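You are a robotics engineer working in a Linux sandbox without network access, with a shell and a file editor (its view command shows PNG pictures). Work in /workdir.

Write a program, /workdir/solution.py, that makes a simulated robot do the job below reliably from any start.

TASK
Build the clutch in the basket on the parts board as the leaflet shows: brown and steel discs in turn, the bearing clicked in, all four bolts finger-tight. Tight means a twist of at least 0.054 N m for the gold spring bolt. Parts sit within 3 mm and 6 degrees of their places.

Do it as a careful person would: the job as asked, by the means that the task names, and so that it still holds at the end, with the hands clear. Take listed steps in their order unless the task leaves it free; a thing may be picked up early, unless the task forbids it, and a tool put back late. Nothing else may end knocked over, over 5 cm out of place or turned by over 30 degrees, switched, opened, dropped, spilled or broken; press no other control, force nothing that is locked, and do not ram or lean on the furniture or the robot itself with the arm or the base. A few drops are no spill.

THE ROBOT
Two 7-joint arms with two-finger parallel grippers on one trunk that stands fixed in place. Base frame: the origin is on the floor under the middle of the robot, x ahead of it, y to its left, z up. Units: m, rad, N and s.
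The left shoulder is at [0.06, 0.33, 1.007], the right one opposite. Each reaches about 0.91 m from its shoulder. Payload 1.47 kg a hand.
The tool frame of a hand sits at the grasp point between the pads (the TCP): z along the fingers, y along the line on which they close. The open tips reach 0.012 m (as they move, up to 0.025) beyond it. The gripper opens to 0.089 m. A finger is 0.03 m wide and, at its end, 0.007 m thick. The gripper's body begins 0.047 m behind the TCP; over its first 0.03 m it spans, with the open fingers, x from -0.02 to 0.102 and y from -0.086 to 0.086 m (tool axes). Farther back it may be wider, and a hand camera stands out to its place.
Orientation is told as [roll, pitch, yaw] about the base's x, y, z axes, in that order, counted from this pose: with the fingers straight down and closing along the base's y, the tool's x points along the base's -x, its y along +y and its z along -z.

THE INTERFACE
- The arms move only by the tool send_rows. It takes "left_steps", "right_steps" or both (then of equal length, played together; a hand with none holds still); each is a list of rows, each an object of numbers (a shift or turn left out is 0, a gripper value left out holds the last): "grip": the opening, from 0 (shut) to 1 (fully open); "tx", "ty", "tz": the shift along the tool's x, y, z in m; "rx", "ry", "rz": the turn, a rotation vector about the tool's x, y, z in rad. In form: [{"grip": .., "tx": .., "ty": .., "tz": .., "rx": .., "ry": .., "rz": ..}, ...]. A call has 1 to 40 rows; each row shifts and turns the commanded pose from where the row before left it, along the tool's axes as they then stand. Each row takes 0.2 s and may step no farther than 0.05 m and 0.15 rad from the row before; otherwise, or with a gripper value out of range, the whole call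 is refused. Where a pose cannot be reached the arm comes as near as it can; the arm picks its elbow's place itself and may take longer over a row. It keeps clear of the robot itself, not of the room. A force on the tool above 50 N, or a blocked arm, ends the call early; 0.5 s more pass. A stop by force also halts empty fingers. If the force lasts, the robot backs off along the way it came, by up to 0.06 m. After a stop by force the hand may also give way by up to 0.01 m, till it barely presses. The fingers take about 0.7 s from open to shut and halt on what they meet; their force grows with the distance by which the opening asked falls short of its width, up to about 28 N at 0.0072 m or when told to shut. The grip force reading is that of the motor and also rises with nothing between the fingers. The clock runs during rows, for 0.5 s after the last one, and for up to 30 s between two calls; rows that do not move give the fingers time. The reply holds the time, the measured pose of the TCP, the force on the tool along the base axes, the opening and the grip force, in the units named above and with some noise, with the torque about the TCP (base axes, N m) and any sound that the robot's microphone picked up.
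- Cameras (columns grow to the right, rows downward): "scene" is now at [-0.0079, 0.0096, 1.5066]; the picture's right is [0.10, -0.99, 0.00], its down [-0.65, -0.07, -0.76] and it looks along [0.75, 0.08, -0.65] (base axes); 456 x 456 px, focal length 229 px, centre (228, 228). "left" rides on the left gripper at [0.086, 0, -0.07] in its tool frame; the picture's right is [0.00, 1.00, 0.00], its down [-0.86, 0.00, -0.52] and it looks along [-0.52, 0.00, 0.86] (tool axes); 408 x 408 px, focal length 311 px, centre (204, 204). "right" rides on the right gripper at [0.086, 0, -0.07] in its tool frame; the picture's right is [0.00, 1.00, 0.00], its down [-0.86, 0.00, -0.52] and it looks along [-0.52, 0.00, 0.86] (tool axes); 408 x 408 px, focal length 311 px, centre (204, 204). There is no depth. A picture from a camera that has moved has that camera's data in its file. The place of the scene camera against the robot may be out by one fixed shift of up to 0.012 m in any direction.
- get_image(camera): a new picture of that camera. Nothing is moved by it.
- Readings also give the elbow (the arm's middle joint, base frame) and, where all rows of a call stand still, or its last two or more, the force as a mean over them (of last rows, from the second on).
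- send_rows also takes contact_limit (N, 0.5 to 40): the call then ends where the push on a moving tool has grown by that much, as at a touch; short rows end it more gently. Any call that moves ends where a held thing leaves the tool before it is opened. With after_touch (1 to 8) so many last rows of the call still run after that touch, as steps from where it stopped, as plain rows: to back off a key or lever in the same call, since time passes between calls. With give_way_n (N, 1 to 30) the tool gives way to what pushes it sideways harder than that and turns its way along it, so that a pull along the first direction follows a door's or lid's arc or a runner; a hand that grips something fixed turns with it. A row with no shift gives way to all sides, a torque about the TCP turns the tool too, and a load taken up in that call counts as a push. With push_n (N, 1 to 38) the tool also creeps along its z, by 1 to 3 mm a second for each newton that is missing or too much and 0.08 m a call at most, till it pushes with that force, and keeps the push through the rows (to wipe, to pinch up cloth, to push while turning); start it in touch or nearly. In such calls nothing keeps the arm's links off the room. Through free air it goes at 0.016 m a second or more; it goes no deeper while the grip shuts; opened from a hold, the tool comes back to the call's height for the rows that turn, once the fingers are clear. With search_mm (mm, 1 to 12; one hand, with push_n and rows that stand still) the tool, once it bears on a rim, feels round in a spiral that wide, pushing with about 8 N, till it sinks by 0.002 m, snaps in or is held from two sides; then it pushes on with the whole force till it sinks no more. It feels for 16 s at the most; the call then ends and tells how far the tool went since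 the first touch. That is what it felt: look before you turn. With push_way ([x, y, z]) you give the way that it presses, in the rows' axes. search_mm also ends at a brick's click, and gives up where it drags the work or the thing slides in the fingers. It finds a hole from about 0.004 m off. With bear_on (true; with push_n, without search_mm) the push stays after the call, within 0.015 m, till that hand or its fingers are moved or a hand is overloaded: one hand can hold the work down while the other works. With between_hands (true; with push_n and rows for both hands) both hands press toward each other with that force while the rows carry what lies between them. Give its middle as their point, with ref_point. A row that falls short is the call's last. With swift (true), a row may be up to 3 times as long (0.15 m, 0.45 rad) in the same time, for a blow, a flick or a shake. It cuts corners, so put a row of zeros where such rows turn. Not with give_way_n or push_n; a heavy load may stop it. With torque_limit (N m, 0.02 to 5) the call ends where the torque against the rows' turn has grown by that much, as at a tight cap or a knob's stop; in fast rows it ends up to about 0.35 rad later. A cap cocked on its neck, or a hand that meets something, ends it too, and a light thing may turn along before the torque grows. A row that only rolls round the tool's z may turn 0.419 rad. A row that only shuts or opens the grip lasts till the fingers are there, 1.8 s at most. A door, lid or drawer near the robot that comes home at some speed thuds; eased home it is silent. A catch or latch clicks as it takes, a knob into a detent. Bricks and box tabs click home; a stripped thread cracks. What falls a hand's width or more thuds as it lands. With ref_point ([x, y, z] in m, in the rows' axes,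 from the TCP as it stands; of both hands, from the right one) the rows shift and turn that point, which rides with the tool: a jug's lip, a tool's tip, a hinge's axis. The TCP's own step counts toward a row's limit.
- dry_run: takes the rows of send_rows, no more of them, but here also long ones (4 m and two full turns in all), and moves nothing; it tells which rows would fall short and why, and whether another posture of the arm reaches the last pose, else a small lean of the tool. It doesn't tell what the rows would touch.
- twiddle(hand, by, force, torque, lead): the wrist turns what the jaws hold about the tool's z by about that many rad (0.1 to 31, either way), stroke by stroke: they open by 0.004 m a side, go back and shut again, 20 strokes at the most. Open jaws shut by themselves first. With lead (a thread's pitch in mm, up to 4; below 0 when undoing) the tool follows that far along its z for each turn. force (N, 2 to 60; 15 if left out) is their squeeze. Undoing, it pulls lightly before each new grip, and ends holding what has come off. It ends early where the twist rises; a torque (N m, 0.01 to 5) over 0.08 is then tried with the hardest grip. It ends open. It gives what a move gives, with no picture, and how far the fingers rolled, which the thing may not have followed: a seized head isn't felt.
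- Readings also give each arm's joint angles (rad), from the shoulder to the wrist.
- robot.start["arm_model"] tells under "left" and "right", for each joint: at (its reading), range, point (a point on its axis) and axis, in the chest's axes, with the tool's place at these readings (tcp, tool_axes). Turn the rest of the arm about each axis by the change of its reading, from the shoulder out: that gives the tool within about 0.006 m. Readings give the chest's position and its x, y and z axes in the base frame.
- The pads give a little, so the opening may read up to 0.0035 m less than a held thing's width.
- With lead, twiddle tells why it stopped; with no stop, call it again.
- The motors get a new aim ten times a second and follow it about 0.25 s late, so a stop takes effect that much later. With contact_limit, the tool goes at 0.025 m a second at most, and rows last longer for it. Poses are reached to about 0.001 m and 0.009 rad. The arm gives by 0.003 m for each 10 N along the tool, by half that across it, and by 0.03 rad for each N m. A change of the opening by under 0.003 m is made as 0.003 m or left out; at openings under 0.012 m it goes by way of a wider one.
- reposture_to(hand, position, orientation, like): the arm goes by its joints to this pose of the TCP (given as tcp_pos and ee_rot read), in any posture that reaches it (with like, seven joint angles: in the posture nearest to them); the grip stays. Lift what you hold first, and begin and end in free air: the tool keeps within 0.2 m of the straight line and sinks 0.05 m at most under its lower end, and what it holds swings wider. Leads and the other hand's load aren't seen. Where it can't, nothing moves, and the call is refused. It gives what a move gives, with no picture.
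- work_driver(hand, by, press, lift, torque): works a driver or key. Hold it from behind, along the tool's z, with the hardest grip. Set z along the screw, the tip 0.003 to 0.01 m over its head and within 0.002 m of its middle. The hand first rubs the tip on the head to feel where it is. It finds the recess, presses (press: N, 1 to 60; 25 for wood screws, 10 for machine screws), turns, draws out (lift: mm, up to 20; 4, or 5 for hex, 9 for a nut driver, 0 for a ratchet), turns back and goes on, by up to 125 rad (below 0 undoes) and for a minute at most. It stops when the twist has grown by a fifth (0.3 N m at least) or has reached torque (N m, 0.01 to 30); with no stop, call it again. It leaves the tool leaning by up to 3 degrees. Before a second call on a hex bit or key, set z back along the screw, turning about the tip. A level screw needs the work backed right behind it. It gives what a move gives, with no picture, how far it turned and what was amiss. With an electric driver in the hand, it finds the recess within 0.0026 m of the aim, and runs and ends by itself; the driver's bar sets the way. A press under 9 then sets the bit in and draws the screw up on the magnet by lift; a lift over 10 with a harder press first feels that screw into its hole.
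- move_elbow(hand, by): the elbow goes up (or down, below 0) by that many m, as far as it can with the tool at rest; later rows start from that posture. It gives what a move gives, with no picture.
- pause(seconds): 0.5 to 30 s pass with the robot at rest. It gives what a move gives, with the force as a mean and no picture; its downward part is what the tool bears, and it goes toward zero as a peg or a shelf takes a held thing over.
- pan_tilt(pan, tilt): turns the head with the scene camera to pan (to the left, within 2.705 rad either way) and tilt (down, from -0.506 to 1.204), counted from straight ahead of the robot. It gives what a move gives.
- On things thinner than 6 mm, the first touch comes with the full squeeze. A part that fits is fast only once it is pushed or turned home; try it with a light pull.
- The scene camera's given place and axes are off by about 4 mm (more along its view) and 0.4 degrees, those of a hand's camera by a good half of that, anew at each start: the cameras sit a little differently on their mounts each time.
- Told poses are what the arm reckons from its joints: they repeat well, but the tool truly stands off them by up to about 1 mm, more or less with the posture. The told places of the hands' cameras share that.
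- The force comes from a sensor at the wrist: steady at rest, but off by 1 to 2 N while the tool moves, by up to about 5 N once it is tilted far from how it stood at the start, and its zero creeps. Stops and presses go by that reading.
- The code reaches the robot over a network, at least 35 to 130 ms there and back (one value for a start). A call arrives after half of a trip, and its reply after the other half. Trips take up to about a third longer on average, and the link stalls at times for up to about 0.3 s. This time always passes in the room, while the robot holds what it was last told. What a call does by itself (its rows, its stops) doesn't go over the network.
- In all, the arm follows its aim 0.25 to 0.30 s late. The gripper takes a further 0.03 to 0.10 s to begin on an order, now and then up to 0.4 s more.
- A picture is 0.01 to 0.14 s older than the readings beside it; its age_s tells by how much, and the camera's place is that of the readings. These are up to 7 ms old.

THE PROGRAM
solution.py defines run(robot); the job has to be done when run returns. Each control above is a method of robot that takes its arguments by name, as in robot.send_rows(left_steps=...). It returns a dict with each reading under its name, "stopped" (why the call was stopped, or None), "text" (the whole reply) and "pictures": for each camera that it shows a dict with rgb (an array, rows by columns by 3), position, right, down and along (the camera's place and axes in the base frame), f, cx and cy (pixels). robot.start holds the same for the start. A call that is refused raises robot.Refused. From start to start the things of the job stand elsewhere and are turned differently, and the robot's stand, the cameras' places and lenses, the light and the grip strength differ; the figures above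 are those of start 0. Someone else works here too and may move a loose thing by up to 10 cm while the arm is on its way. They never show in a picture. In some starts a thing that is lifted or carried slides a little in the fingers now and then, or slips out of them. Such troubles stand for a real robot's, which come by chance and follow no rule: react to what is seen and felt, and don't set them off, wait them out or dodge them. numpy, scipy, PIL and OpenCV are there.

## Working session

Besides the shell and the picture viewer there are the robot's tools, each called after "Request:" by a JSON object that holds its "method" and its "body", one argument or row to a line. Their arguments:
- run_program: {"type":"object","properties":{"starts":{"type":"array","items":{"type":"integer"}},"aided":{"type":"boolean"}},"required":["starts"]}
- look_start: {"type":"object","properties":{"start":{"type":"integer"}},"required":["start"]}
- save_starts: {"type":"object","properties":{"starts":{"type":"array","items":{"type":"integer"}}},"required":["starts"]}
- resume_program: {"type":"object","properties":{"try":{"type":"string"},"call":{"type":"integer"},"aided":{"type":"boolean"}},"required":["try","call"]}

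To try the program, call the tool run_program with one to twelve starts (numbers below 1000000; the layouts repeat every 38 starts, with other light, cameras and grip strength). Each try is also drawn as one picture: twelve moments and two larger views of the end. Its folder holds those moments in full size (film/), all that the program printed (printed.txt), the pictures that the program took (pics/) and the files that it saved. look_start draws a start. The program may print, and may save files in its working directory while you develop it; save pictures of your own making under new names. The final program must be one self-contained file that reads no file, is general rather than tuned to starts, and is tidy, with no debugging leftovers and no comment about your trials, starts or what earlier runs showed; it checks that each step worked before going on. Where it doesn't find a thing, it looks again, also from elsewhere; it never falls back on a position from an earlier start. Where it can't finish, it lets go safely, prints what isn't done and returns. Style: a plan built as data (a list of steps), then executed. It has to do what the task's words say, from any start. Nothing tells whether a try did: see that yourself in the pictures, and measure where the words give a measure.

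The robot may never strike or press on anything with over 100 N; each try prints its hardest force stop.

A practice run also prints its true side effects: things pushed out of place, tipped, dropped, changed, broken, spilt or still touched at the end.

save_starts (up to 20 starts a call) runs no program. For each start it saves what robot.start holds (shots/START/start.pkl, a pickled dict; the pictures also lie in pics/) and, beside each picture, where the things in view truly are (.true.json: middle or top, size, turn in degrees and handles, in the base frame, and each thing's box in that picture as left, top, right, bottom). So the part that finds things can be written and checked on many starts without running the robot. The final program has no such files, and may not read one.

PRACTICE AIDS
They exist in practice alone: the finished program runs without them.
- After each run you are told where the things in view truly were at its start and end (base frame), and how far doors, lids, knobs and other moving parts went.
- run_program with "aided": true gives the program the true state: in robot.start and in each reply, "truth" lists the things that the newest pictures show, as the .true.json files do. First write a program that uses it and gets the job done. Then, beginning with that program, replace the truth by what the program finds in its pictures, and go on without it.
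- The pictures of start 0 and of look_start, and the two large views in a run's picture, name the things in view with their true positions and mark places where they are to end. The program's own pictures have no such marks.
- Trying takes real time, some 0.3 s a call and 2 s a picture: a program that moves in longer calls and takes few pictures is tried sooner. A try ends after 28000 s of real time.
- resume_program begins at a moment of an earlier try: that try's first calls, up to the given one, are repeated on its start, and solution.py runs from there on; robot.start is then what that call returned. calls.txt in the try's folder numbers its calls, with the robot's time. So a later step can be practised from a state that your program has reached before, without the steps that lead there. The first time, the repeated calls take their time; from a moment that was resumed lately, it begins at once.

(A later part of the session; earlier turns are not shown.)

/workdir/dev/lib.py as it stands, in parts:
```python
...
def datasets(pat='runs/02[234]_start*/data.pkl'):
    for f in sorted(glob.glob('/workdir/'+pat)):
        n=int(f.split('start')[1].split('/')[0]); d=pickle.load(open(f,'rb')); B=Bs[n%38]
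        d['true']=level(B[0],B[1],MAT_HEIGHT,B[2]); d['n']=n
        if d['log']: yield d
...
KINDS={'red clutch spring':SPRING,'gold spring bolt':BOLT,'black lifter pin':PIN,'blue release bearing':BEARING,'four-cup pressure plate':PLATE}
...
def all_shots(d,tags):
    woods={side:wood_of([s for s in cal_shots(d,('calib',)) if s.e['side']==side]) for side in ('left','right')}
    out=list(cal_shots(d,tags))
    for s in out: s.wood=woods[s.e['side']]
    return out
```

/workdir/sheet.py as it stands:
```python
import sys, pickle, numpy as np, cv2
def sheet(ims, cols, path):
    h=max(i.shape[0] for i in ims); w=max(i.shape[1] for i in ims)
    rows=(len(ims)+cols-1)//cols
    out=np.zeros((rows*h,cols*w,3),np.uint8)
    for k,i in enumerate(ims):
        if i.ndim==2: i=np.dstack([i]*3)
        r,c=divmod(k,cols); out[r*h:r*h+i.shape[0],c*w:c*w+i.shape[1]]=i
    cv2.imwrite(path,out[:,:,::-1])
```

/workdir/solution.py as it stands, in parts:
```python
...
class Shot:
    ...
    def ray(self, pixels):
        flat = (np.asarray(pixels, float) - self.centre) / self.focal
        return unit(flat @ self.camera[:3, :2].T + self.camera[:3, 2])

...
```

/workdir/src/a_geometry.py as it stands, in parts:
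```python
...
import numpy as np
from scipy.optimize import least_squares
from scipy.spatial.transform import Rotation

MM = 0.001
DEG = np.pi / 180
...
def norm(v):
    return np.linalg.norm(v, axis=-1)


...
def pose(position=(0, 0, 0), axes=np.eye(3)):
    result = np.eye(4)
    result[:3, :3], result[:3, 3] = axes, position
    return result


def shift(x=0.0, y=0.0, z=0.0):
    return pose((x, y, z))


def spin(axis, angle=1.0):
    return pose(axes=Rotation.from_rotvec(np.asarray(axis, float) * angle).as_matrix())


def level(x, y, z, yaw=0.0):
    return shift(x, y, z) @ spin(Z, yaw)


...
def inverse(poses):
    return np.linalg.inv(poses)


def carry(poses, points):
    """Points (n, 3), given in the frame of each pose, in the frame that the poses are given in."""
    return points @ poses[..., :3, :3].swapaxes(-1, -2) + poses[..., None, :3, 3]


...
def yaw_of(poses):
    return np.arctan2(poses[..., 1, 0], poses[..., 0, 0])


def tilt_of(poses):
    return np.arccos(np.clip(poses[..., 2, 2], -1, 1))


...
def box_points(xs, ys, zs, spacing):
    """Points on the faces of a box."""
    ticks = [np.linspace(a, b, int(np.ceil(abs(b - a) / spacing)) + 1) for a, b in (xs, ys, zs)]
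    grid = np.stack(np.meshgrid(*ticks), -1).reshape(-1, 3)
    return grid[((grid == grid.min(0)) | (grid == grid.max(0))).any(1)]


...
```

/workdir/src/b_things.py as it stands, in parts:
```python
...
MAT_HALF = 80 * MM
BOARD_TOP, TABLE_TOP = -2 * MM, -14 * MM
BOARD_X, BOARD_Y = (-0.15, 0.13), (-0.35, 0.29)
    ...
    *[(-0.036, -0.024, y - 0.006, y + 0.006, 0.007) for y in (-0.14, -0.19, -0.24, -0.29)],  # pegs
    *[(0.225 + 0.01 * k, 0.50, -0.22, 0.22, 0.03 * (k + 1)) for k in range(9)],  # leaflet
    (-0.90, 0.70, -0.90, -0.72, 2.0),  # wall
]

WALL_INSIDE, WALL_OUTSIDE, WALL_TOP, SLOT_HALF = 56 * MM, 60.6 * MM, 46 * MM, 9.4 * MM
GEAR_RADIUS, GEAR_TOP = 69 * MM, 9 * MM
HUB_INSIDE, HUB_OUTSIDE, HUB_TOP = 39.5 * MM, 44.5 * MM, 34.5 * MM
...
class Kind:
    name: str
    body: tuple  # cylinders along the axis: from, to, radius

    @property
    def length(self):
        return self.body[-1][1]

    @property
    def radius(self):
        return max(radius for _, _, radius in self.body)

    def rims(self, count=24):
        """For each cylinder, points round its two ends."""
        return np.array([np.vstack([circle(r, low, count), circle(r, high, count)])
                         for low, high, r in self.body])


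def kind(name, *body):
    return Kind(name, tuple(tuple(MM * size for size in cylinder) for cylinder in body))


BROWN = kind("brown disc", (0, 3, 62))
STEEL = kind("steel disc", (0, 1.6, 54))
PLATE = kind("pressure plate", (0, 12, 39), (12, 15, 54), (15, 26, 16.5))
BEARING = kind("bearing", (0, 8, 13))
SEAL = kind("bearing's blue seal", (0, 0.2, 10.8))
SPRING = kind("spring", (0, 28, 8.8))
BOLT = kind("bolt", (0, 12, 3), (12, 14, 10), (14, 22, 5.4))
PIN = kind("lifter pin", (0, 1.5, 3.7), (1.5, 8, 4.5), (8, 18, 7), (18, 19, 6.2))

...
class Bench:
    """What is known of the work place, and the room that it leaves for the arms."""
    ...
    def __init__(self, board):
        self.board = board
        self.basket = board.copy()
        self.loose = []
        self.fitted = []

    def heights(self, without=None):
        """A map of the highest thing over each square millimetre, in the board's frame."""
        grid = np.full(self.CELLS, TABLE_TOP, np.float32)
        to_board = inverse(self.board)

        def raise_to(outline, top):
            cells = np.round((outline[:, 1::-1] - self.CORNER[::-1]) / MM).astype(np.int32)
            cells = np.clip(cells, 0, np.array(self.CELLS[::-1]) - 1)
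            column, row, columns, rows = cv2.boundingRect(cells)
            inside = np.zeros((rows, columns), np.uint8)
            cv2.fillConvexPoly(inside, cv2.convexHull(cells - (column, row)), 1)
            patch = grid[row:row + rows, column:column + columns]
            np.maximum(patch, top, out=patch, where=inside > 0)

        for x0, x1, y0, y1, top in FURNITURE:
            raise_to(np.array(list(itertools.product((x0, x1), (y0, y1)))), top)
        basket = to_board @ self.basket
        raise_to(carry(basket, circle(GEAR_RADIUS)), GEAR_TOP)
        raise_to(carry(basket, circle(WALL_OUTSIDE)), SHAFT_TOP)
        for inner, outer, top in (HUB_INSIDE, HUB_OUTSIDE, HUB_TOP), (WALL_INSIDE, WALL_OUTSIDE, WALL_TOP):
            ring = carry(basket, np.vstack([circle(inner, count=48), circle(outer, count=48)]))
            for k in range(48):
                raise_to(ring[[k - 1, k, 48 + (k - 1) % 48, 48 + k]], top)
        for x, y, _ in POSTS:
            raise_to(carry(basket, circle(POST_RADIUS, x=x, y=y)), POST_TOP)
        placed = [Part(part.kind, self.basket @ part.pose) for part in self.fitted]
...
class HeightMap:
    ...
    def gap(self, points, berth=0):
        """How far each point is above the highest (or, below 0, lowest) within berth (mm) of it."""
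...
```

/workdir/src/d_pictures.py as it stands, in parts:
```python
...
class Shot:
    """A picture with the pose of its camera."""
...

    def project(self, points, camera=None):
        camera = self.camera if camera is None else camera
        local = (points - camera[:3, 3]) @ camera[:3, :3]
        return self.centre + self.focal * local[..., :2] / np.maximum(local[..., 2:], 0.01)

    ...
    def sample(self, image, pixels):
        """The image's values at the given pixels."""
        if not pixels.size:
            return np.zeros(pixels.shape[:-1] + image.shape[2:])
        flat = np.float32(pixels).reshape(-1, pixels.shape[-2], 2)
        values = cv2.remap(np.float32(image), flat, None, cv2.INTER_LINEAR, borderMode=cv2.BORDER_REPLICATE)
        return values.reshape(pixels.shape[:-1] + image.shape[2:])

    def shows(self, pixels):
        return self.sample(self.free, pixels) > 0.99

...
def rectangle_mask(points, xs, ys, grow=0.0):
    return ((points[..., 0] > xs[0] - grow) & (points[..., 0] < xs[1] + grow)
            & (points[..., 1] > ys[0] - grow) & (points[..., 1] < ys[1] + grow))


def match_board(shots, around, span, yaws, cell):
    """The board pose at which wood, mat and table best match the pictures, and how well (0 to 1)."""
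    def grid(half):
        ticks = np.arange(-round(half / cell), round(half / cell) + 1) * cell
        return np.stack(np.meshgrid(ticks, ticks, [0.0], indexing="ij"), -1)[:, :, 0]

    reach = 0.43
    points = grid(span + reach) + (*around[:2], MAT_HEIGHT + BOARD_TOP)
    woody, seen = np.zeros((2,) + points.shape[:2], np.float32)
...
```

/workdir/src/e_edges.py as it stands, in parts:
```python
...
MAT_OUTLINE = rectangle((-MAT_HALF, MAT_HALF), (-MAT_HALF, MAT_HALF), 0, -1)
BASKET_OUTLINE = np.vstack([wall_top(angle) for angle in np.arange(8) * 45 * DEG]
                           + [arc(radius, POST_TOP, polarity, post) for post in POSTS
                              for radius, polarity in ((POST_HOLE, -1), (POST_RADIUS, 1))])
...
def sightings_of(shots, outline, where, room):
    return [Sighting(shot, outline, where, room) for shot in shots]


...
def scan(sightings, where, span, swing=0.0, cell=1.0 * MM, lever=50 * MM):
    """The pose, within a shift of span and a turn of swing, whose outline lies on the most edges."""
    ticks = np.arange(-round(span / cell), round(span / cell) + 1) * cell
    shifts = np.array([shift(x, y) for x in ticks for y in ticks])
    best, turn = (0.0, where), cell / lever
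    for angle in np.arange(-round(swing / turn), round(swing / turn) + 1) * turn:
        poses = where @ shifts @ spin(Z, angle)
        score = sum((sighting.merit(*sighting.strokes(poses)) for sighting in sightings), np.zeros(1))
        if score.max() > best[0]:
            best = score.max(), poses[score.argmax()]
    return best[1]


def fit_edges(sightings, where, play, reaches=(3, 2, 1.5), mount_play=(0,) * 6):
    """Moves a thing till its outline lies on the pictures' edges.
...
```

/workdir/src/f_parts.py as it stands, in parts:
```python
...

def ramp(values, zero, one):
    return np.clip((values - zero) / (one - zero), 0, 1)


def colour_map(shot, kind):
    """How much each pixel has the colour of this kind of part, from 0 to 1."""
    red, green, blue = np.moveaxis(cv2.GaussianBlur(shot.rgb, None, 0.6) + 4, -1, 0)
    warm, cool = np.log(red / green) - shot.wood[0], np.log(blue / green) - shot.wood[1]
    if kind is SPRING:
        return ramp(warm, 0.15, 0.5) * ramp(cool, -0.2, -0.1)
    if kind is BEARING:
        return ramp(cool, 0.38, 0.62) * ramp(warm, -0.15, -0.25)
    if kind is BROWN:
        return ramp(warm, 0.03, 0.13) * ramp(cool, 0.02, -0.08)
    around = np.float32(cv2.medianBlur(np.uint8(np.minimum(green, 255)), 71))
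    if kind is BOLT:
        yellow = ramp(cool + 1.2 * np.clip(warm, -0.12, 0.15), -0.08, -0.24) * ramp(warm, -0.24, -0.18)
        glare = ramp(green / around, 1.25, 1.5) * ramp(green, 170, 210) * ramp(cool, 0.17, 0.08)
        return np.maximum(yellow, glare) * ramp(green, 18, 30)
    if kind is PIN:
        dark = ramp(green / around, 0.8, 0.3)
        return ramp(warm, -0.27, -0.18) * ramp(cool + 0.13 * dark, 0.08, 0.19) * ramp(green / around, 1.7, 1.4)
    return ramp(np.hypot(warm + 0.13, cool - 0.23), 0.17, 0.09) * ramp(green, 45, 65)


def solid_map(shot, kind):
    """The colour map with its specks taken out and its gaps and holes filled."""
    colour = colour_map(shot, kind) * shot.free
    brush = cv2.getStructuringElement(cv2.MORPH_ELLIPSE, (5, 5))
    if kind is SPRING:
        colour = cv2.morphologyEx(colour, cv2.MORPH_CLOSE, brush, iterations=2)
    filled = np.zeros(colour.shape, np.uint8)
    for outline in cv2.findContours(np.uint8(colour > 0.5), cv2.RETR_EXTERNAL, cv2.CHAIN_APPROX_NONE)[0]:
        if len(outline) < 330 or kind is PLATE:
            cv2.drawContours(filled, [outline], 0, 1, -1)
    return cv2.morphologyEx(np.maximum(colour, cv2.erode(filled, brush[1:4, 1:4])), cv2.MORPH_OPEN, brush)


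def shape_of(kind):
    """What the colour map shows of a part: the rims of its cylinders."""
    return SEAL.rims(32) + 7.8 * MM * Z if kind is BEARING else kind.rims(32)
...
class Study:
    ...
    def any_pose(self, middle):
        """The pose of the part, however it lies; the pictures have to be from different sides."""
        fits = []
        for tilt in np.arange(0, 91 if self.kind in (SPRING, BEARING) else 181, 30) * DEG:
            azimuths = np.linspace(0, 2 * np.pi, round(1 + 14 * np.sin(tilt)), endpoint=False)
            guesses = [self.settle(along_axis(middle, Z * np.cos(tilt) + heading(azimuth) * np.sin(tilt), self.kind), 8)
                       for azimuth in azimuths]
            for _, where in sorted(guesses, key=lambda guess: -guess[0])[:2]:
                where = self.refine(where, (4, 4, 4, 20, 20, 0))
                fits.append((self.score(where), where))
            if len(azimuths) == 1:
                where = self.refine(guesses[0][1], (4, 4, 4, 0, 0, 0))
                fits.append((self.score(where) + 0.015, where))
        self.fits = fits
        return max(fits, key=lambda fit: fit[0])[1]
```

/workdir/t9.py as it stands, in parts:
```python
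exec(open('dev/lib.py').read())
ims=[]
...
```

View /workdir/v/a.png

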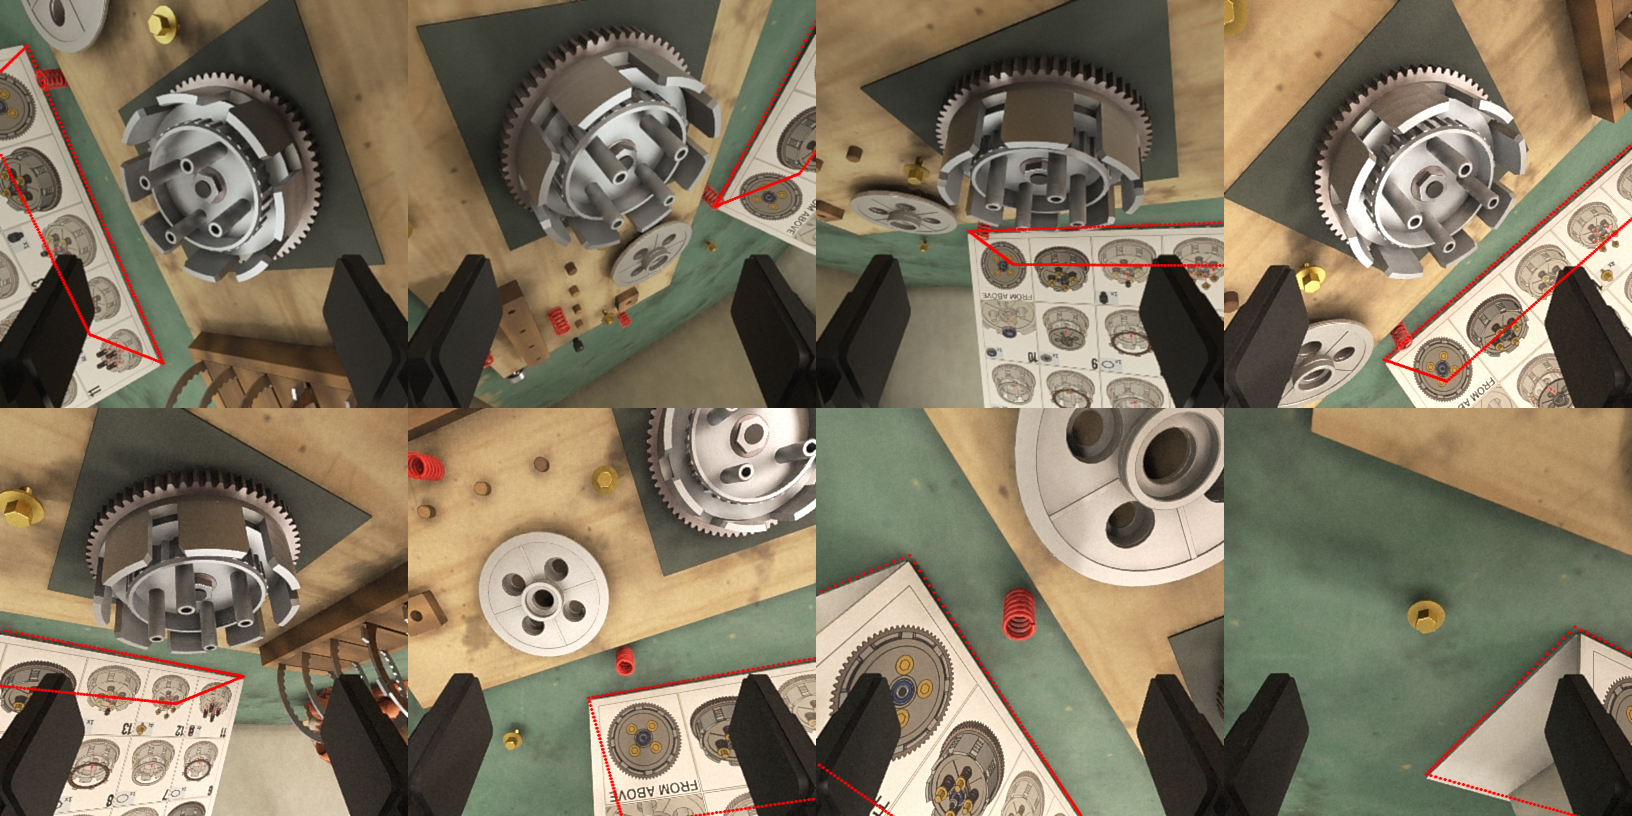

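```bash
cd /workdir && python3 - <<'EOF'
s=open('src/d_pictures.py').read()
i=s.index('def match_board')
s=s[:i]+'''def ramp(values, zero, one):
    return np.clip((values - zero) / (one - zero), 0, 1)


def grid_points(xs, ys):
    return np.stack(np.meshgrid(xs, ys, [0.0], indexing="ij"), -1)[:, :, 0]


def ticks(half, step):
    return np.arange(-round(half / step), round(half / step) + 1) * step


def match_pattern(shots, feature, pattern, around, span, yaws, cell):
    """The level pose, within span of a point, at which a pattern best matches the pictures.

    feature(shot, pixels) rates pixels; pattern(points) tells where the rating should be high, and
    how much each point counts. Returns the pose and how well it matches (0 to 1).
    """
    def grid(half):
        return grid_points(ticks(half, cell), ticks(half, cell))

    def total(image, weights):
        return cv2.matchTemplate(image, np.float32(weights), cv2.TM_CCORR)

    reach = round(0.43 / cell) * cell
    points = grid(span + reach) + around
    rating, seen = np.zeros((2,) + points.shape[:2], np.float32)
    for shot in shots:
        pixels = shot.project(points)
        shown = shot.shows(pixels)
        if shown.any():
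            rating[shown] += feature(shot, pixels[shown][None])[0]
        seen += shown
    rating, seen = rating / np.maximum(seen, 1), np.minimum(seen, 1)
    best = pose(around), 0.0
    for yaw in yaws:
        high, weight = pattern(grid(reach) @ spin(Z, yaw)[:3, :3])
        count = np.maximum(total(seen, weight), 1)
        share, mean = np.clip(total(seen, weight * high) / count, 0, 1), total(rating, weight) / count
        spread = np.maximum(total(rating ** 2, weight) / count - mean ** 2, 0.01)
        score = (total(rating, weight * high) / count - share * mean) / np.sqrt(spread * (share - share ** 2 + 0.01))
        score *= np.minimum(1, count / (0.4 * weight.sum()))
        spot = np.unravel_index(score.argmax(), score.shape)
        if score[spot] > best[1]:
            best = level(*(grid(span)[spot] + around), yaw), score[spot]
    return best


def woodiness(shot, pixels):
    red, green, _ = np.moveaxis(shot.sample(shot.rgb, pixels), -1, 0)
    warmth = (red - green) / (red + green + 20)
    return 5 * np.clip(warmth - np.median(warmth), -0.11, 0.08)


def board_pattern(points):
    mat = rectangle_mask(points, (-MAT_HALF, MAT_HALF), (-MAT_HALF, MAT_HALF))
    wood = rectangle_mask(points, BOARD_X, BOARD_Y) & ~mat
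    return wood, rectangle_mask(points, BOARD_X, BOARD_Y, 0.035) * (norm(points) > 0.06) * np.where(wood, 1, 2.0)


def paleness(shot, pixels):
    warm, cool, _ = shot.hues()
    return shot.sample(ramp(warm, -0.33, -0.22) * ramp(cool, 0.06, 0.15), pixels)


def leaflet_pattern(points):
    front = (0, 0.07), (-LEAFLET_HALF, LEAFLET_HALF)
    return rectangle_mask(points, *front), rectangle_mask(points, *front, 0.045) * (points[..., 0] < 0.07) * 1.0
'''
s=s.replace('''    def project(self, points, camera=None):''','''    def hues(self):
        """How much redder and how much bluer than the board each pixel is, and how bright."""
        red, green, blue = np.moveaxis(cv2.GaussianBlur(self.rgb, None, 0.6) + 4, -1, 0)
        return np.log(red / green) - self.wood[0], np.log(blue / green) - self.wood[1], green

    def project(self, points, camera=None):''')
s=s.replace('''        flat = np.float32(pixels).reshape(-1, pixels.shape[-2], 2)
        values = cv2.remap(np.float32(image), flat, None, cv2.INTER_LINEAR, borderMode=cv2.BORDER_REPLICATE)
        return values.reshape(pixels.shape[:-1] + image.shape[2:])''','''        count = pixels.size // 2
        rows = np.resize(np.float32(pixels), (count // 1024 + 1, 1024, 2))
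        values = cv2.remap(np.float32(image), rows, None, cv2.INTER_LINEAR, borderMode=cv2.BORDER_REPLICATE)
        return values.reshape(-1, *image.shape[2:])[:count].reshape(pixels.shape[:-1] + image.shape[2:])''')
s=s.replace('feature(shot, pixels[shown][None])[0]','feature(shot, pixels[shown])')
open('src/d_pictures.py','w').write(s)
s=open('src/f_parts.py').read()
s=s.replace('''def ramp(values, zero, one):
    return np.clip((values - zero) / (one - zero), 0, 1)


''','')
s=s.replace('''    red, green, blue = np.moveaxis(cv2.GaussianBlur(shot.rgb, None, 0.6) + 4, -1, 0)
    warm, cool = np.log(red / green) - shot.wood[0], np.log(blue / green) - shot.wood[1]
''','''    warm, cool, green = shot.hues()
''').replace("        self.fits = fits\n","")
open('src/f_parts.py','w').write(s)
s=open('src/b_things.py').read()
s=s.replace('''    *[(0.225 + 0.01 * k, 0.50, -0.22, 0.22, 0.03 * (k + 1)) for k in range(9)],  # leaflet
''','')
s=s.replace('''
WALL_INSIDE,''','''LEAFLET_HALF, LEAFLET_DEPTH, LEAFLET_HEIGHT = 0.21, 0.193, 0.265

WALL_INSIDE,''',1)
s=s.replace('''        self.basket = board.copy()
''','''        self.basket = board.copy()
        self.leaflet = board @ shift(0.17)  # the middle of its front edge
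''')
s=s.replace('''        basket = to_board @ self.basket
''','''        for share in np.arange(0, 1, 0.05):
            xs, ys = np.array([share, 2 - share]) * LEAFLET_DEPTH / 2, np.array([-1, 1]) * (LEAFLET_HALF + 0.01)
            raise_to(carry(to_board @ self.leaflet, grid_points(xs, ys).reshape(-1, 3)), share * LEAFLET_HEIGHT + 0.01)
        basket = to_board @ self.basket
''')
s=s.replace("raise_to(np.array(list(itertools.product((x0, x1), (y0, y1)))), top)","raise_to(grid_points((x0, x1), (y0, y1)).reshape(-1, 3), top)")
open('src/b_things.py','w').write(s)
# move the helpers to the geometry
s=open('src/d_pictures.py').read()
i=s.index('def ramp('); j=s.index('def match_pattern')
helpers=s[i:j]; s=s[:i]+s[j:]
open('src/d_pictures.py','w').write(s)
g=open('src/a_geometry.py').read().replace("from scipy.optimize import least_squares\n","")
open('src/a_geometry.py','w').write(g.rstrip('\n')+'\n\n\n'+helpers.rstrip('\n')+'\n')
s=open('src/e_edges.py').read()
s=s.replace('''    ticks = np.arange(-round(span / cell), round(span / cell) + 1) * cell
    shifts = np.array([shift(x, y) for x in ticks for y in ticks])
    best, turn = (0.0, where), cell / lever
    for angle in np.arange(-round(swing / turn), round(swing / turn) + 1) * turn:
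''','''    shifts = np.array([shift(x, y) for x in ticks(span, cell) for y in ticks(span, cell)])
    best = 0.0, where
    for angle in ticks(swing, cell / lever):
''')
open('src/e_edges.py','w').write(s.rstrip('\n')+'\n')
s=open('src/a_geometry.py').read()
s=s.replace('''    ticks = [np.linspace(a, b, int(np.ceil(abs(b - a) / spacing)) + 1) for a, b in (xs, ys, zs)]
    grid = np.stack(np.meshgrid(*ticks), -1).reshape(-1, 3)''','''    sides = [np.linspace(a, b, int(np.ceil(abs(b - a) / spacing)) + 1) for a, b in (xs, ys, zs)]
    grid = np.stack(np.meshgrid(*sides), -1).reshape(-1, 3)''')
open('src/a_geometry.py','w').write(s)
EOF
cat > t10.py <<'EOF'
exec(open('dev/lib.py').read())
for d in datasets():
    out='%3d '%d['n']
    for side in ('left','right'):
        shots=[Shot(e['pic'],width=e['width']) for e in d['log'] if e['tag']=='calib' and e['side']==side]
        t0=time.process_time()
        b,sc=match_pattern(shots,woodiness,board_pattern,d['board'][:3,3],0.03,yaw_of(d['board'])+ticks(6*DEG,1.5*DEG),0.003)
        e0=(b-d['true'])[:2,3]*1000
        bench=Bench(b); room=bench.heights()
        b,sh,m=fit_edges(sightings_of(shots,MAT_OUTLINE,b,room),b,(10,10,1,.3,.3,2),(10,5,3,2),(3,3,3,.4,.4,.4))
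        for s in shots: s.camera=s.told@m
        bench=Bench(b); room=bench.heights()
        b2,sh2,m2=fit_edges(sightings_of(shots,np.vstack([MAT_OUTLINE,BASKET_OUTLINE]),b,room),b,(3,3,1,.3,.3,1),(3,2,1.5,1.5),(2,2,2,.3,.3,.3))
        out+=' | %s %.2f %s %.2f %.2f %s yaw %.2f tilt %.2f t%.1f'%(side[0],sc,np.round(e0),sh,sh2,np.round((b2-d['true'])[:3,3]*1000,1),(yaw_of(b2)-yaw_of(d['true']))/DEG,tilt_of(b2)/DEG,time.process_time()-t0)
    L=[t for t in d['things'] if 'leaf' in t['name']][0]
    P=level(*L['centre'],np.radians(L['yaw']+90))@shift(-0.0965)
    try:
        shots=all_shots(d,('survey','calib'))
        t0=time.process_time()
        l,sc=match_pattern(shots,paleness,leaflet_pattern,carry(d['true'],np.array([[0.2,0,TABLE_TOP]]))[0],0.09,yaw_of(d['true'])+ticks(24*DEG,2*DEG),0.005)
        e=inverse(P)@l
        out+=' leaf %.2f %s %.1f t%.1f'%(sc,np.round(e[:2,3]*1000),yaw_of(e)/DEG,time.process_time()-t0)
    except Exception as e: out+=repr(e)
    print(out)
    for t in d['things']:
        if 'shirt' in t['name']: print('     shirt',carry(inverse(d['true']),np.array([t['centre']]))[0])
EOF
python3 t10.py
```

```text
  2  | l 0.75 [ 2. -1.] 0.98 0.86 [-1.  -0.7 -0.4] yaw -0.09 tilt 0.08 t0.5 | r 0.64 [-1. 26.] 0.44 0.18 [-0.1 26.3  0.1] yaw -0.17 tilt 0.13 t0.4 leaf 0.84 [ 4. -3.] -0.0 t0.5
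 10  | l 0.70 [-3.  1.] 0.96 0.84 [ 1.  -2.3  0.1] yaw -0.01 tilt 0.10 t0.5 | r 0.68 [-18.  19.] 0.41 0.18 [-19.   19.3   0.1] yaw -0.02 tilt 0.11 t0.4 leaf 0.87 [ 5. 30.] 2.0 t0.4
 12  | l 0.66 [1. 8.] 0.98 0.94 [ 0.1 -0.5 -0.3] yaw 0.12 tilt 0.09 t0.5 | r 0.69 [1. 8.] 0.99 0.91 [ 0.1 -0.4 -0.4] yaw -0.25 tilt 0.06 t0.5 leaf 0.87 [0. 2.] -0.0 t0.5
 13  | l 0.76 [-1.  5.] 0.97 0.90 [-1.1  0.6  0.2] yaw -0.26 tilt 0.07 t0.5 | r 0.75 [-1.  8.] 0.96 0.83 [-1.3 -0.5 -0.1] yaw -0.20 tilt 0.17 t0.4 leaf 0.85 [ 0. -0.] -1.0 t0.4
     shirt [0.282 0.544 0.03 ]
 16  | l 0.66 [-1.  9.] 0.95 0.89 [-1.3  0.7  0.3] yaw -0.23 tilt 0.09 t0.4 | r 0.70 [-1.  9.] 0.46 0.19 [-0.6  6.1 -0.2] yaw -0.13 tilt 0.06 t0.4 leaf 0.90 [ 1. -9.] 0.0 t0.4
     shirt [0.282 0.544 0.03 ]
 17  | l 0.71 [-2.  6.] 0.92 0.80 [ 0.2 -0.  -0.2] yaw 0.04 tilt 0.02 t0.5 | r 0.67 [1. 6.] 0.91 0.87 [0.5 0.5 0.1] yaw -0.30 tilt 0.04 t0.5 leaf 0.81 [ 2. -1.] -1.0 t0.5
 24  | l 0.75 [ 3. 14.] 0.42 0.15 [ 0.2 18.7 -0.5] yaw 0.27 tilt 0.20 t0.5 | r 0.75 [ 0. 35.] 0.30 0.22 [-0.5 38.7  0.4] yaw 0.14 tilt 0.10 t0.5 leaf 0.84 [-1. 21.] -1.0 t0.5
     shirt [0.283 0.543 0.03 ]
 27  | l 0.76 [ 1. 10.] 0.40 0.14 [-0.4 14.8  0. ] yaw -0.26 tilt 0.17 t0.5 | r 0.74 [ 1. 34.] 0.38 0.18 [-0.1 31.4 -0.2] yaw -0.05 tilt 0.07 t0.5 leaf 0.83 [ 2. 10.] -1.0 t0.4
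     shirt [0.282 0.544 0.03 ]
 32  | l 0.70 [ 2. 12.] 0.84 0.76 [ 0.5  2.  -0.5] yaw -0.10 tilt 0.05 t0.5 | r 0.70 [-1.  3.] 0.92 0.84 [ 0.4 -0.4  0.1] yaw -0.30 tilt 0.10 t0.5 leaf 0.90 [  1. -25.] -1.0 t0.5
     shirt [0.282 0.544 0.03 ]
 34  | l 0.70 [ 0. 10.] 0.96 0.86 [-0.5  0.9 -0.2] yaw -0.19 tilt 0.11 t0.5 | r 0.71 [0. 7.] 0.97 0.92 [-1.  -0.1 -0.2] yaw 0.25 tilt 0.05 t0.4 leaf 0.92 [  0. -16.] 0.0 t0.4
     shirt [0.282 0.544 0.03 ]
  7  | l 0.79 [1. 1.] 0.99 0.93 [ 0.8 -0.   0.1] yaw 0.16 tilt 0.04 t0.4 | r 0.74 [ 1. 16.] 0.46 0.17 [ 0.8 17.3 -0.3] yaw 0.14 tilt 0.16 t0.4 leaf 0.84 [ 2. -5.] -1.0 t0.4
     shirt [0.282 0.544 0.03 ]
 45  | l 0.75 [1. 3.] 0.99 0.93 [ 0.3 -0.6  0.1] yaw -0.04 tilt 0.02 t0.4 | r 0.76 [ 1. 24.] 0.43 0.16 [ 1.6 22.9 -0.2] yaw -0.17 tilt 0.17 t0.4 leaf 0.84 [2. 0.] -1.0 t0.4
     shirt [0.283 0.543 0.03 ]
 48  | l 0.68 [-4.  6.] 0.98 0.93 [ 1.3 -0.6 -0.2] yaw 0.15 tilt 0.17 t0.5 | r 0.67 [-4.  3.] 0.97 0.89 [ 0.  -1.2 -0.2] yaw 0.15 tilt 0.10 t0.5 leaf 0.84 [  4. -10.] 2.0 t0.5
     shirt [0.2822 0.5432 0.03  ]
 51  | l 0.77 [ 2. 12.] 0.97 0.85 [-0.   1.9 -0.4] yaw 0.09 tilt 0.15 t0.5 | r 0.74 [-1. 12.] 0.44 0.15 [-0.3 12.  -0.1] yaw 0.01 tilt 0.38 t0.5 leaf 0.84 [ 2. 20.] -1.0 t0.4
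     shirt [0.282 0.544 0.03 ]
 54  | l 0.70 [0. 5.] 0.97 0.94 [-0.1 -1.   0.3] yaw 0.13 tilt 0.06 t0.5 | r 0.71 [ 0. 11.] 0.45 0.16 [ 0.9 10.9 -0.2] yaw -0.10 tilt 0.05 t0.5 leaf 0.90 [ 5. -2.] 0.0 t0.4
     shirt [0.282 0.544 0.03 ]
 65  | l 0.75 [3. 8.] 0.98 0.94 [ 0.5  1.3 -0.1] yaw -0.03 tilt 0.07 t0.4 | r 0.78 [-0. 23.] 0.41 0.16 [-1.1 23.5 -0.1] yaw 0.10 tilt 0.02 t0.5 leaf 0.79 [ 1. -0.] -1.0 t0.4
     shirt [0.282 0.544 0.03 ]
 70  | l 0.69 [-2.  8.] 0.98 0.91 [-0.9  0.7 -0.3] yaw 0.08 tilt 0.04 t0.5 | r 0.69 [-2.  8.] 0.95 0.85 [-0.6 -0.4  0.2] yaw 0.10 tilt 0.00 t0.4 leaf 0.90 [  0. -20.] -1.0 t0.4
     shirt [0.282 0.544 0.03 ]
 72  | l 0.71 [-2.  8.] 0.98 0.88 [-0.2  0.8 -0.4] yaw -0.00 tilt 0.02 t0.4 | r 0.71 [-2.  5.] 0.96 0.84 [-1.3  0.   0. ] yaw -0.07 tilt 0.14 t0.5 leaf 0.90 [ -5. -21.] 0.0 t0.4
     shirt [0.282 0.544 0.03 ]
```

```bash
cd /workdir && python3 - <<'EOF'
s=open('src/d_pictures.py').read()
s=s.replace('''def paleness(''','''def mat_pattern(points):
    off_edge = np.abs(points).max(-1) - MAT_HALF
    return off_edge > 0, (np.abs(off_edge) < 0.012) * 1.0


def paleness(''')
s=s.replace('''    reach = round(0.43 / cell) * cell
''','''    reach = round(norm(grid(0.5)[pattern(grid(0.5))[1] > 0]).max() / cell) * cell
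''')
open('src/d_pictures.py','w').write(s)
s=open('src/b_things.py').read()
s=s.replace("(LEAFLET_HALF + 0.01)","(LEAFLET_HALF + 0.025)")
open('src/b_things.py','w').write(s)
s=open('t10.py').read()
s=s.replace("woodiness,board_pattern,d['board'][:3,3],0.03,yaw_of(d['board'])+ticks(6*DEG,1.5*DEG),0.003","woodiness,mat_pattern,d['board'][:3,3],0.04,yaw_of(d['board'])+ticks(8*DEG,1*DEG),0.002")
s=s[:s.index("    L=[t for")]+"    print(out)\n"
open('t10.py','w').write(s)
EOF
python3 t10.py
```

```text
  2  | l 0.85 [ 1. -2.] 0.98 0.86 [-1.  -0.7 -0.4] yaw -0.11 tilt 0.09 t0.4 | r 0.85 [ 1. -2.] 0.95 0.88 [-0.  -2.1  0.2] yaw -0.07 tilt 0.02 t0.4
 10  | l 0.85 [ 1. -2.] 0.96 0.84 [ 1.  -2.3  0.1] yaw -0.07 tilt 0.10 t0.4 | r 0.83 [ 1. -0.] 0.95 0.90 [ 0.4 -0.6 -0. ] yaw 0.15 tilt 0.02 t0.3
 12  | l 0.88 [-1.  0.] 0.98 0.94 [ 0.1 -0.5 -0.3] yaw 0.10 tilt 0.09 t0.4 | r 0.87 [-1.  0.] 0.98 0.91 [ 0.2 -0.4 -0.4] yaw -0.29 tilt 0.06 t0.4
 13  | l 0.92 [-1.  0.] 0.97 0.90 [-1.1  0.6  0.2] yaw -0.26 tilt 0.07 t0.4 | r 0.90 [-1.  0.] 0.96 0.83 [-1.3 -0.5 -0.1] yaw -0.24 tilt 0.17 t0.4
 16  | l 0.91 [-1.  0.] 0.97 0.89 [-1.3  0.7  0.3] yaw -0.17 tilt 0.09 t0.4 | r 0.89 [-1.  0.] 0.96 0.85 [-0.6 -0.8 -0.2] yaw -0.18 tilt 0.08 t0.4
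 17  | l 0.86 [1. 0.] 0.92 0.80 [ 0.2 -0.  -0.2] yaw 0.08 tilt 0.02 t0.4 | r 0.86 [1. 0.] 0.91 0.87 [0.5 0.5 0.1] yaw -0.34 tilt 0.03 t0.4
 24  | l 0.84 [1. 2.] 0.93 0.84 [ 0.1  1.2 -0.5] yaw 0.18 tilt 0.08 t0.4 | r 0.88 [ 1. -0.] 0.77 0.79 [-0.4  0.6  0.4] yaw 0.10 tilt 0.18 t0.4
 27  | l 0.89 [1. 0.] 0.90 0.75 [-0.7 -0.5 -0. ] yaw -0.30 tilt 0.12 t0.4 | r 0.84 [1. 0.] 0.96 0.88 [-0.1  0.1 -0.2] yaw 0.04 tilt 0.04 t0.4
 32  | l 0.84 [1. 2.] 0.84 0.76 [ 0.5  2.  -0.5] yaw -0.13 tilt 0.06 t0.4 | r 0.91 [ 1. -0.] 0.92 0.84 [ 0.5 -0.4  0.1] yaw -0.34 tilt 0.10 t0.4
 34  | l 0.85 [1. 0.] 0.97 0.86 [-0.5  0.9 -0.2] yaw -0.19 tilt 0.11 t0.4 | r 0.88 [-1.  0.] 0.99 0.92 [-1.  -0.1 -0.2] yaw 0.28 tilt 0.05 t0.4
  7  | l 0.92 [1. 0.] 0.99 0.93 [ 0.8 -0.   0.1] yaw 0.16 tilt 0.04 t0.4 | r 0.88 [1. 2.] 0.94 0.91 [ 0.8  0.6 -0.3] yaw 0.21 tilt 0.05 t0.4
 45  | l 0.91 [1. 0.] 0.99 0.93 [ 0.3 -0.6  0.1] yaw -0.04 tilt 0.02 t0.4 | r 0.88 [3. 0.] 0.96 0.84 [ 1.6 -0.9 -0.1] yaw -0.21 tilt 0.13 t0.4
 48  | l 0.89 [ 1. -0.] 0.99 0.93 [ 1.3 -0.6 -0.2] yaw 0.09 tilt 0.17 t0.4 | r 0.81 [ 1. -2.] 0.98 0.89 [ 0.  -1.2 -0.2] yaw 0.16 tilt 0.10 t0.4
 51  | l 0.87 [1. 2.] 0.97 0.85 [-0.   1.9 -0.4] yaw 0.13 tilt 0.15 t0.4 | r 0.88 [1. 0.] 0.98 0.91 [-0.1  0.6 -0. ] yaw -0.04 tilt 0.11 t0.4
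 54  | l 0.91 [1. 0.] 0.97 0.94 [-0.1 -1.   0.3] yaw 0.13 tilt 0.06 t0.4 | r 0.88 [1. 0.] 0.98 0.95 [ 0.9 -0.8 -0.3] yaw -0.15 tilt 0.04 t0.4
 65  | l 0.89 [1. 2.] 0.98 0.94 [ 0.5  1.3 -0.1] yaw -0.03 tilt 0.07 t0.4 | r 0.87 [-1.  2.] 0.96 0.90 [-1.   1.5 -0.1] yaw 0.10 tilt 0.06 t0.4
 70  | l 0.84 [-1.  2.] 0.98 0.91 [-0.9  0.7 -0.3] yaw 0.04 tilt 0.04 t0.4 | r 0.88 [1. 0.] 0.96 0.85 [-0.6 -0.4  0.2] yaw 0.10 tilt 0.00 t0.4
 72  | l 0.86 [-1.  0.] 0.98 0.87 [-0.2  0.8 -0.4] yaw -0.10 tilt 0.02 t0.4 | r 0.91 [-1.  0.] 0.97 0.84 [-1.3  0.   0. ] yaw -0.07 tilt 0.14 t0.4
```

```bash
cd /workdir && cat >> src/f_parts.py <<'EOF'


def spot_parts(shot, kind, bench, room):
    """Where a picture shows a patch of this kind's colour and size: points and their likelihoods."""
    solid = solid_map(shot, kind)
    count, labels, stats, centres = cv2.connectedComponentsWithStats(np.uint8(solid > 0.5))
    spots = []
    for label in np.flatnonzero(stats[1:, 4] > 20) + 1:
        sight = shot.eye + shot.ray(centres[label]) * np.arange(0.05, 0.6, 0.002)[:, None]
        point = sight[np.argmax(room.gap(sight) < 0.5 * kind.length)]
        area = stats[label, 4] * (norm(point - shot.eye) / shot.focal) ** 2
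        patch = np.uint8(labels == label)
        _, (long, short), _ = cv2.minAreaRect(cv2.findNonZero(patch))
        fit = np.exp(-2 * np.log(area / kind.patch) ** 2) * solid[patch > 0].mean()
        fit *= ramp(stats[label, 4] / ((long + 1) * (short + 1)), 0.3, 0.65) * ramp(min(long, short) / max(long, short), 0.2, 0.5)
        if fit > 0.1 and bench.is_open(point):
            spots.append((point, fit))
    return spots
EOF
python3 - <<'EOF'
s=open('/workdir/src/b_things.py').read()
s=s.replace('''    body: tuple  # cylinders along the axis: from, to, radius
''','''    patch: float  # the area that its colour takes up, seen from above
    body: tuple  # cylinders along the axis: from, to, radius
''')
s=s.replace('''def kind(name, *body):
    return Kind(name, tuple(''','''def kind(name, patch, *body):
    return Kind(name, patch * MM ** 2, tuple(''')
for a,b in (('"brown disc"',2600),('"steel disc"',2600),('"pressure plate"',9000),('"bearing"',330),('"bearing\'s blue seal"',330),('"spring"',420),('"bolt"',300),('"lifter pin"',200)):
    s=s.replace('kind('+a+',','kind('+a+', %d,'%b)
s=s.replace('''    def heights(self''','''    def is_open(self, point):
        """Whether a point is on the part of the table where small parts lie, off basket, rack and leaflet."""
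        local, on_leaflet = carry(inverse(self.board), point[None])[0], carry(inverse(self.leaflet), point[None])[0]
        return (rectangle_mask(local, (-0.21, 0.35), (-0.55, 0.14)) and norm(local[:2]) > GEAR_RADIUS and local[2] < 0.05
                and not rectangle_mask(on_leaflet, (-0.008, LEAFLET_DEPTH), (-LEAFLET_HALF - 0.02, LEAFLET_HALF + 0.02)))

    def heights(self''')
open('/workdir/src/b_things.py','w').write(s)
EOF
cat > t11.py <<'EOF'
exec(open('dev/lib.py').read())
res={k:([],[]) for k in KINDS.values()}
ims=[]
for d in datasets():
    shots=all_shots(d,('survey',))
    if not shots: continue
    L=[t for t in d['things'] if 'leaf' in t['name']][0]
    bench=Bench(d['true']); bench.leaflet=level(*L['centre'],np.radians(L['yaw']+90))@shift(-0.0965)
    room=bench.heights()
    for name,kind in KINDS.items():
        T=np.array([t['centre'] for t in d['things'] if t['name']==name]).reshape(-1,3)
        best=np.zeros(len(T)); errs=[]
        for s in shots:
            for p,f in spot_parts(s,kind,bench,room):
                e=norm((T-p)[:,:2]) if len(T) else np.array([9])
                if e.min()<0.02:
                    best[e.argmin()]=max(best[e.argmin()],f); errs.append(e.min())
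                else:
                    res[kind][1].append(round(f,2))
                    if f>0.3:
                        u,v=np.int32(s.project(p)); im=np.ascontiguousarray(np.pad(np.uint8(s.rgb),((50,50),(50,50),(0,0)))[v:v+100,u:u+100]); im=cv2.resize(im,None,fx=1.5,fy=1.5)
                        cv2.putText(im,'%d %s %.2f'%(d['n'],kind.name[:6],f),(2,12),0,0.45,(255,255,0),1); ims.append(im)
        res[kind][0].extend(np.round(best,2))
        if len(T) and best.min()<0.3: print(d['n'],name,best,carry(inverse(d['true']),T[best<0.3]))
for k,(a,b) in res.items(): print(k.name,len(a),np.sort(a)[:12],'false',len(b),np.sort(b)[::-1][:12])
if ims: sheet(ims[:60],10,'v/a.png')
EOF
python3 t11.py
```

```text
2 blue release bearing [0.] [[-0.134 -0.355 -0.002]]
13 blue release bearing [0.] [[-0.155 -0.344 -0.002]]
16 blue release bearing [0.] [[ 0.072 -0.355 -0.002]]
48 four-cup pressure plate [0.9916 0.    ] [[-0.0084 -0.1448  0.011 ]]
54 blue release bearing [0.] [[ 0.072 -0.355 -0.002]]
72 red clutch spring [0.9276 0.8907 0.8917 0.9779 0.    ] [[-0.026 -0.324  0.012]]
spring 69 [0.   0.66 0.83 0.86 0.86 0.86 0.87 0.88 0.88 0.89 0.89 0.89] false 2 [0.34 0.19]
bolt 68 [0.63 0.66 0.67 0.69 0.74 0.75 0.75 0.75 0.76 0.76 0.77 0.81] false 6 [0.73 0.72 0.5  0.28 0.26 0.15]
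lifter pin 17 [0.65 0.74 0.79 0.86 0.86 0.89 0.9  0.91 0.92 0.93 0.93 0.93] false 147 [0.97 0.91 0.88 0.87 0.86 0.84 0.84 0.84 0.82 0.82 0.81 0.8 ]
bearing 17 [0.   0.   0.   0.   0.91 0.92 0.95 0.95 0.96 0.96 0.96 0.97] false 0 []
pressure plate 18 [0.   0.97 0.98 0.98 0.98 0.99 0.99 0.99 0.99 0.99 0.99 0.99] false 11 [0.87 0.83 0.79 0.73 0.69 0.47 0.27 0.2  0.18 0.11 0.1 ]
```

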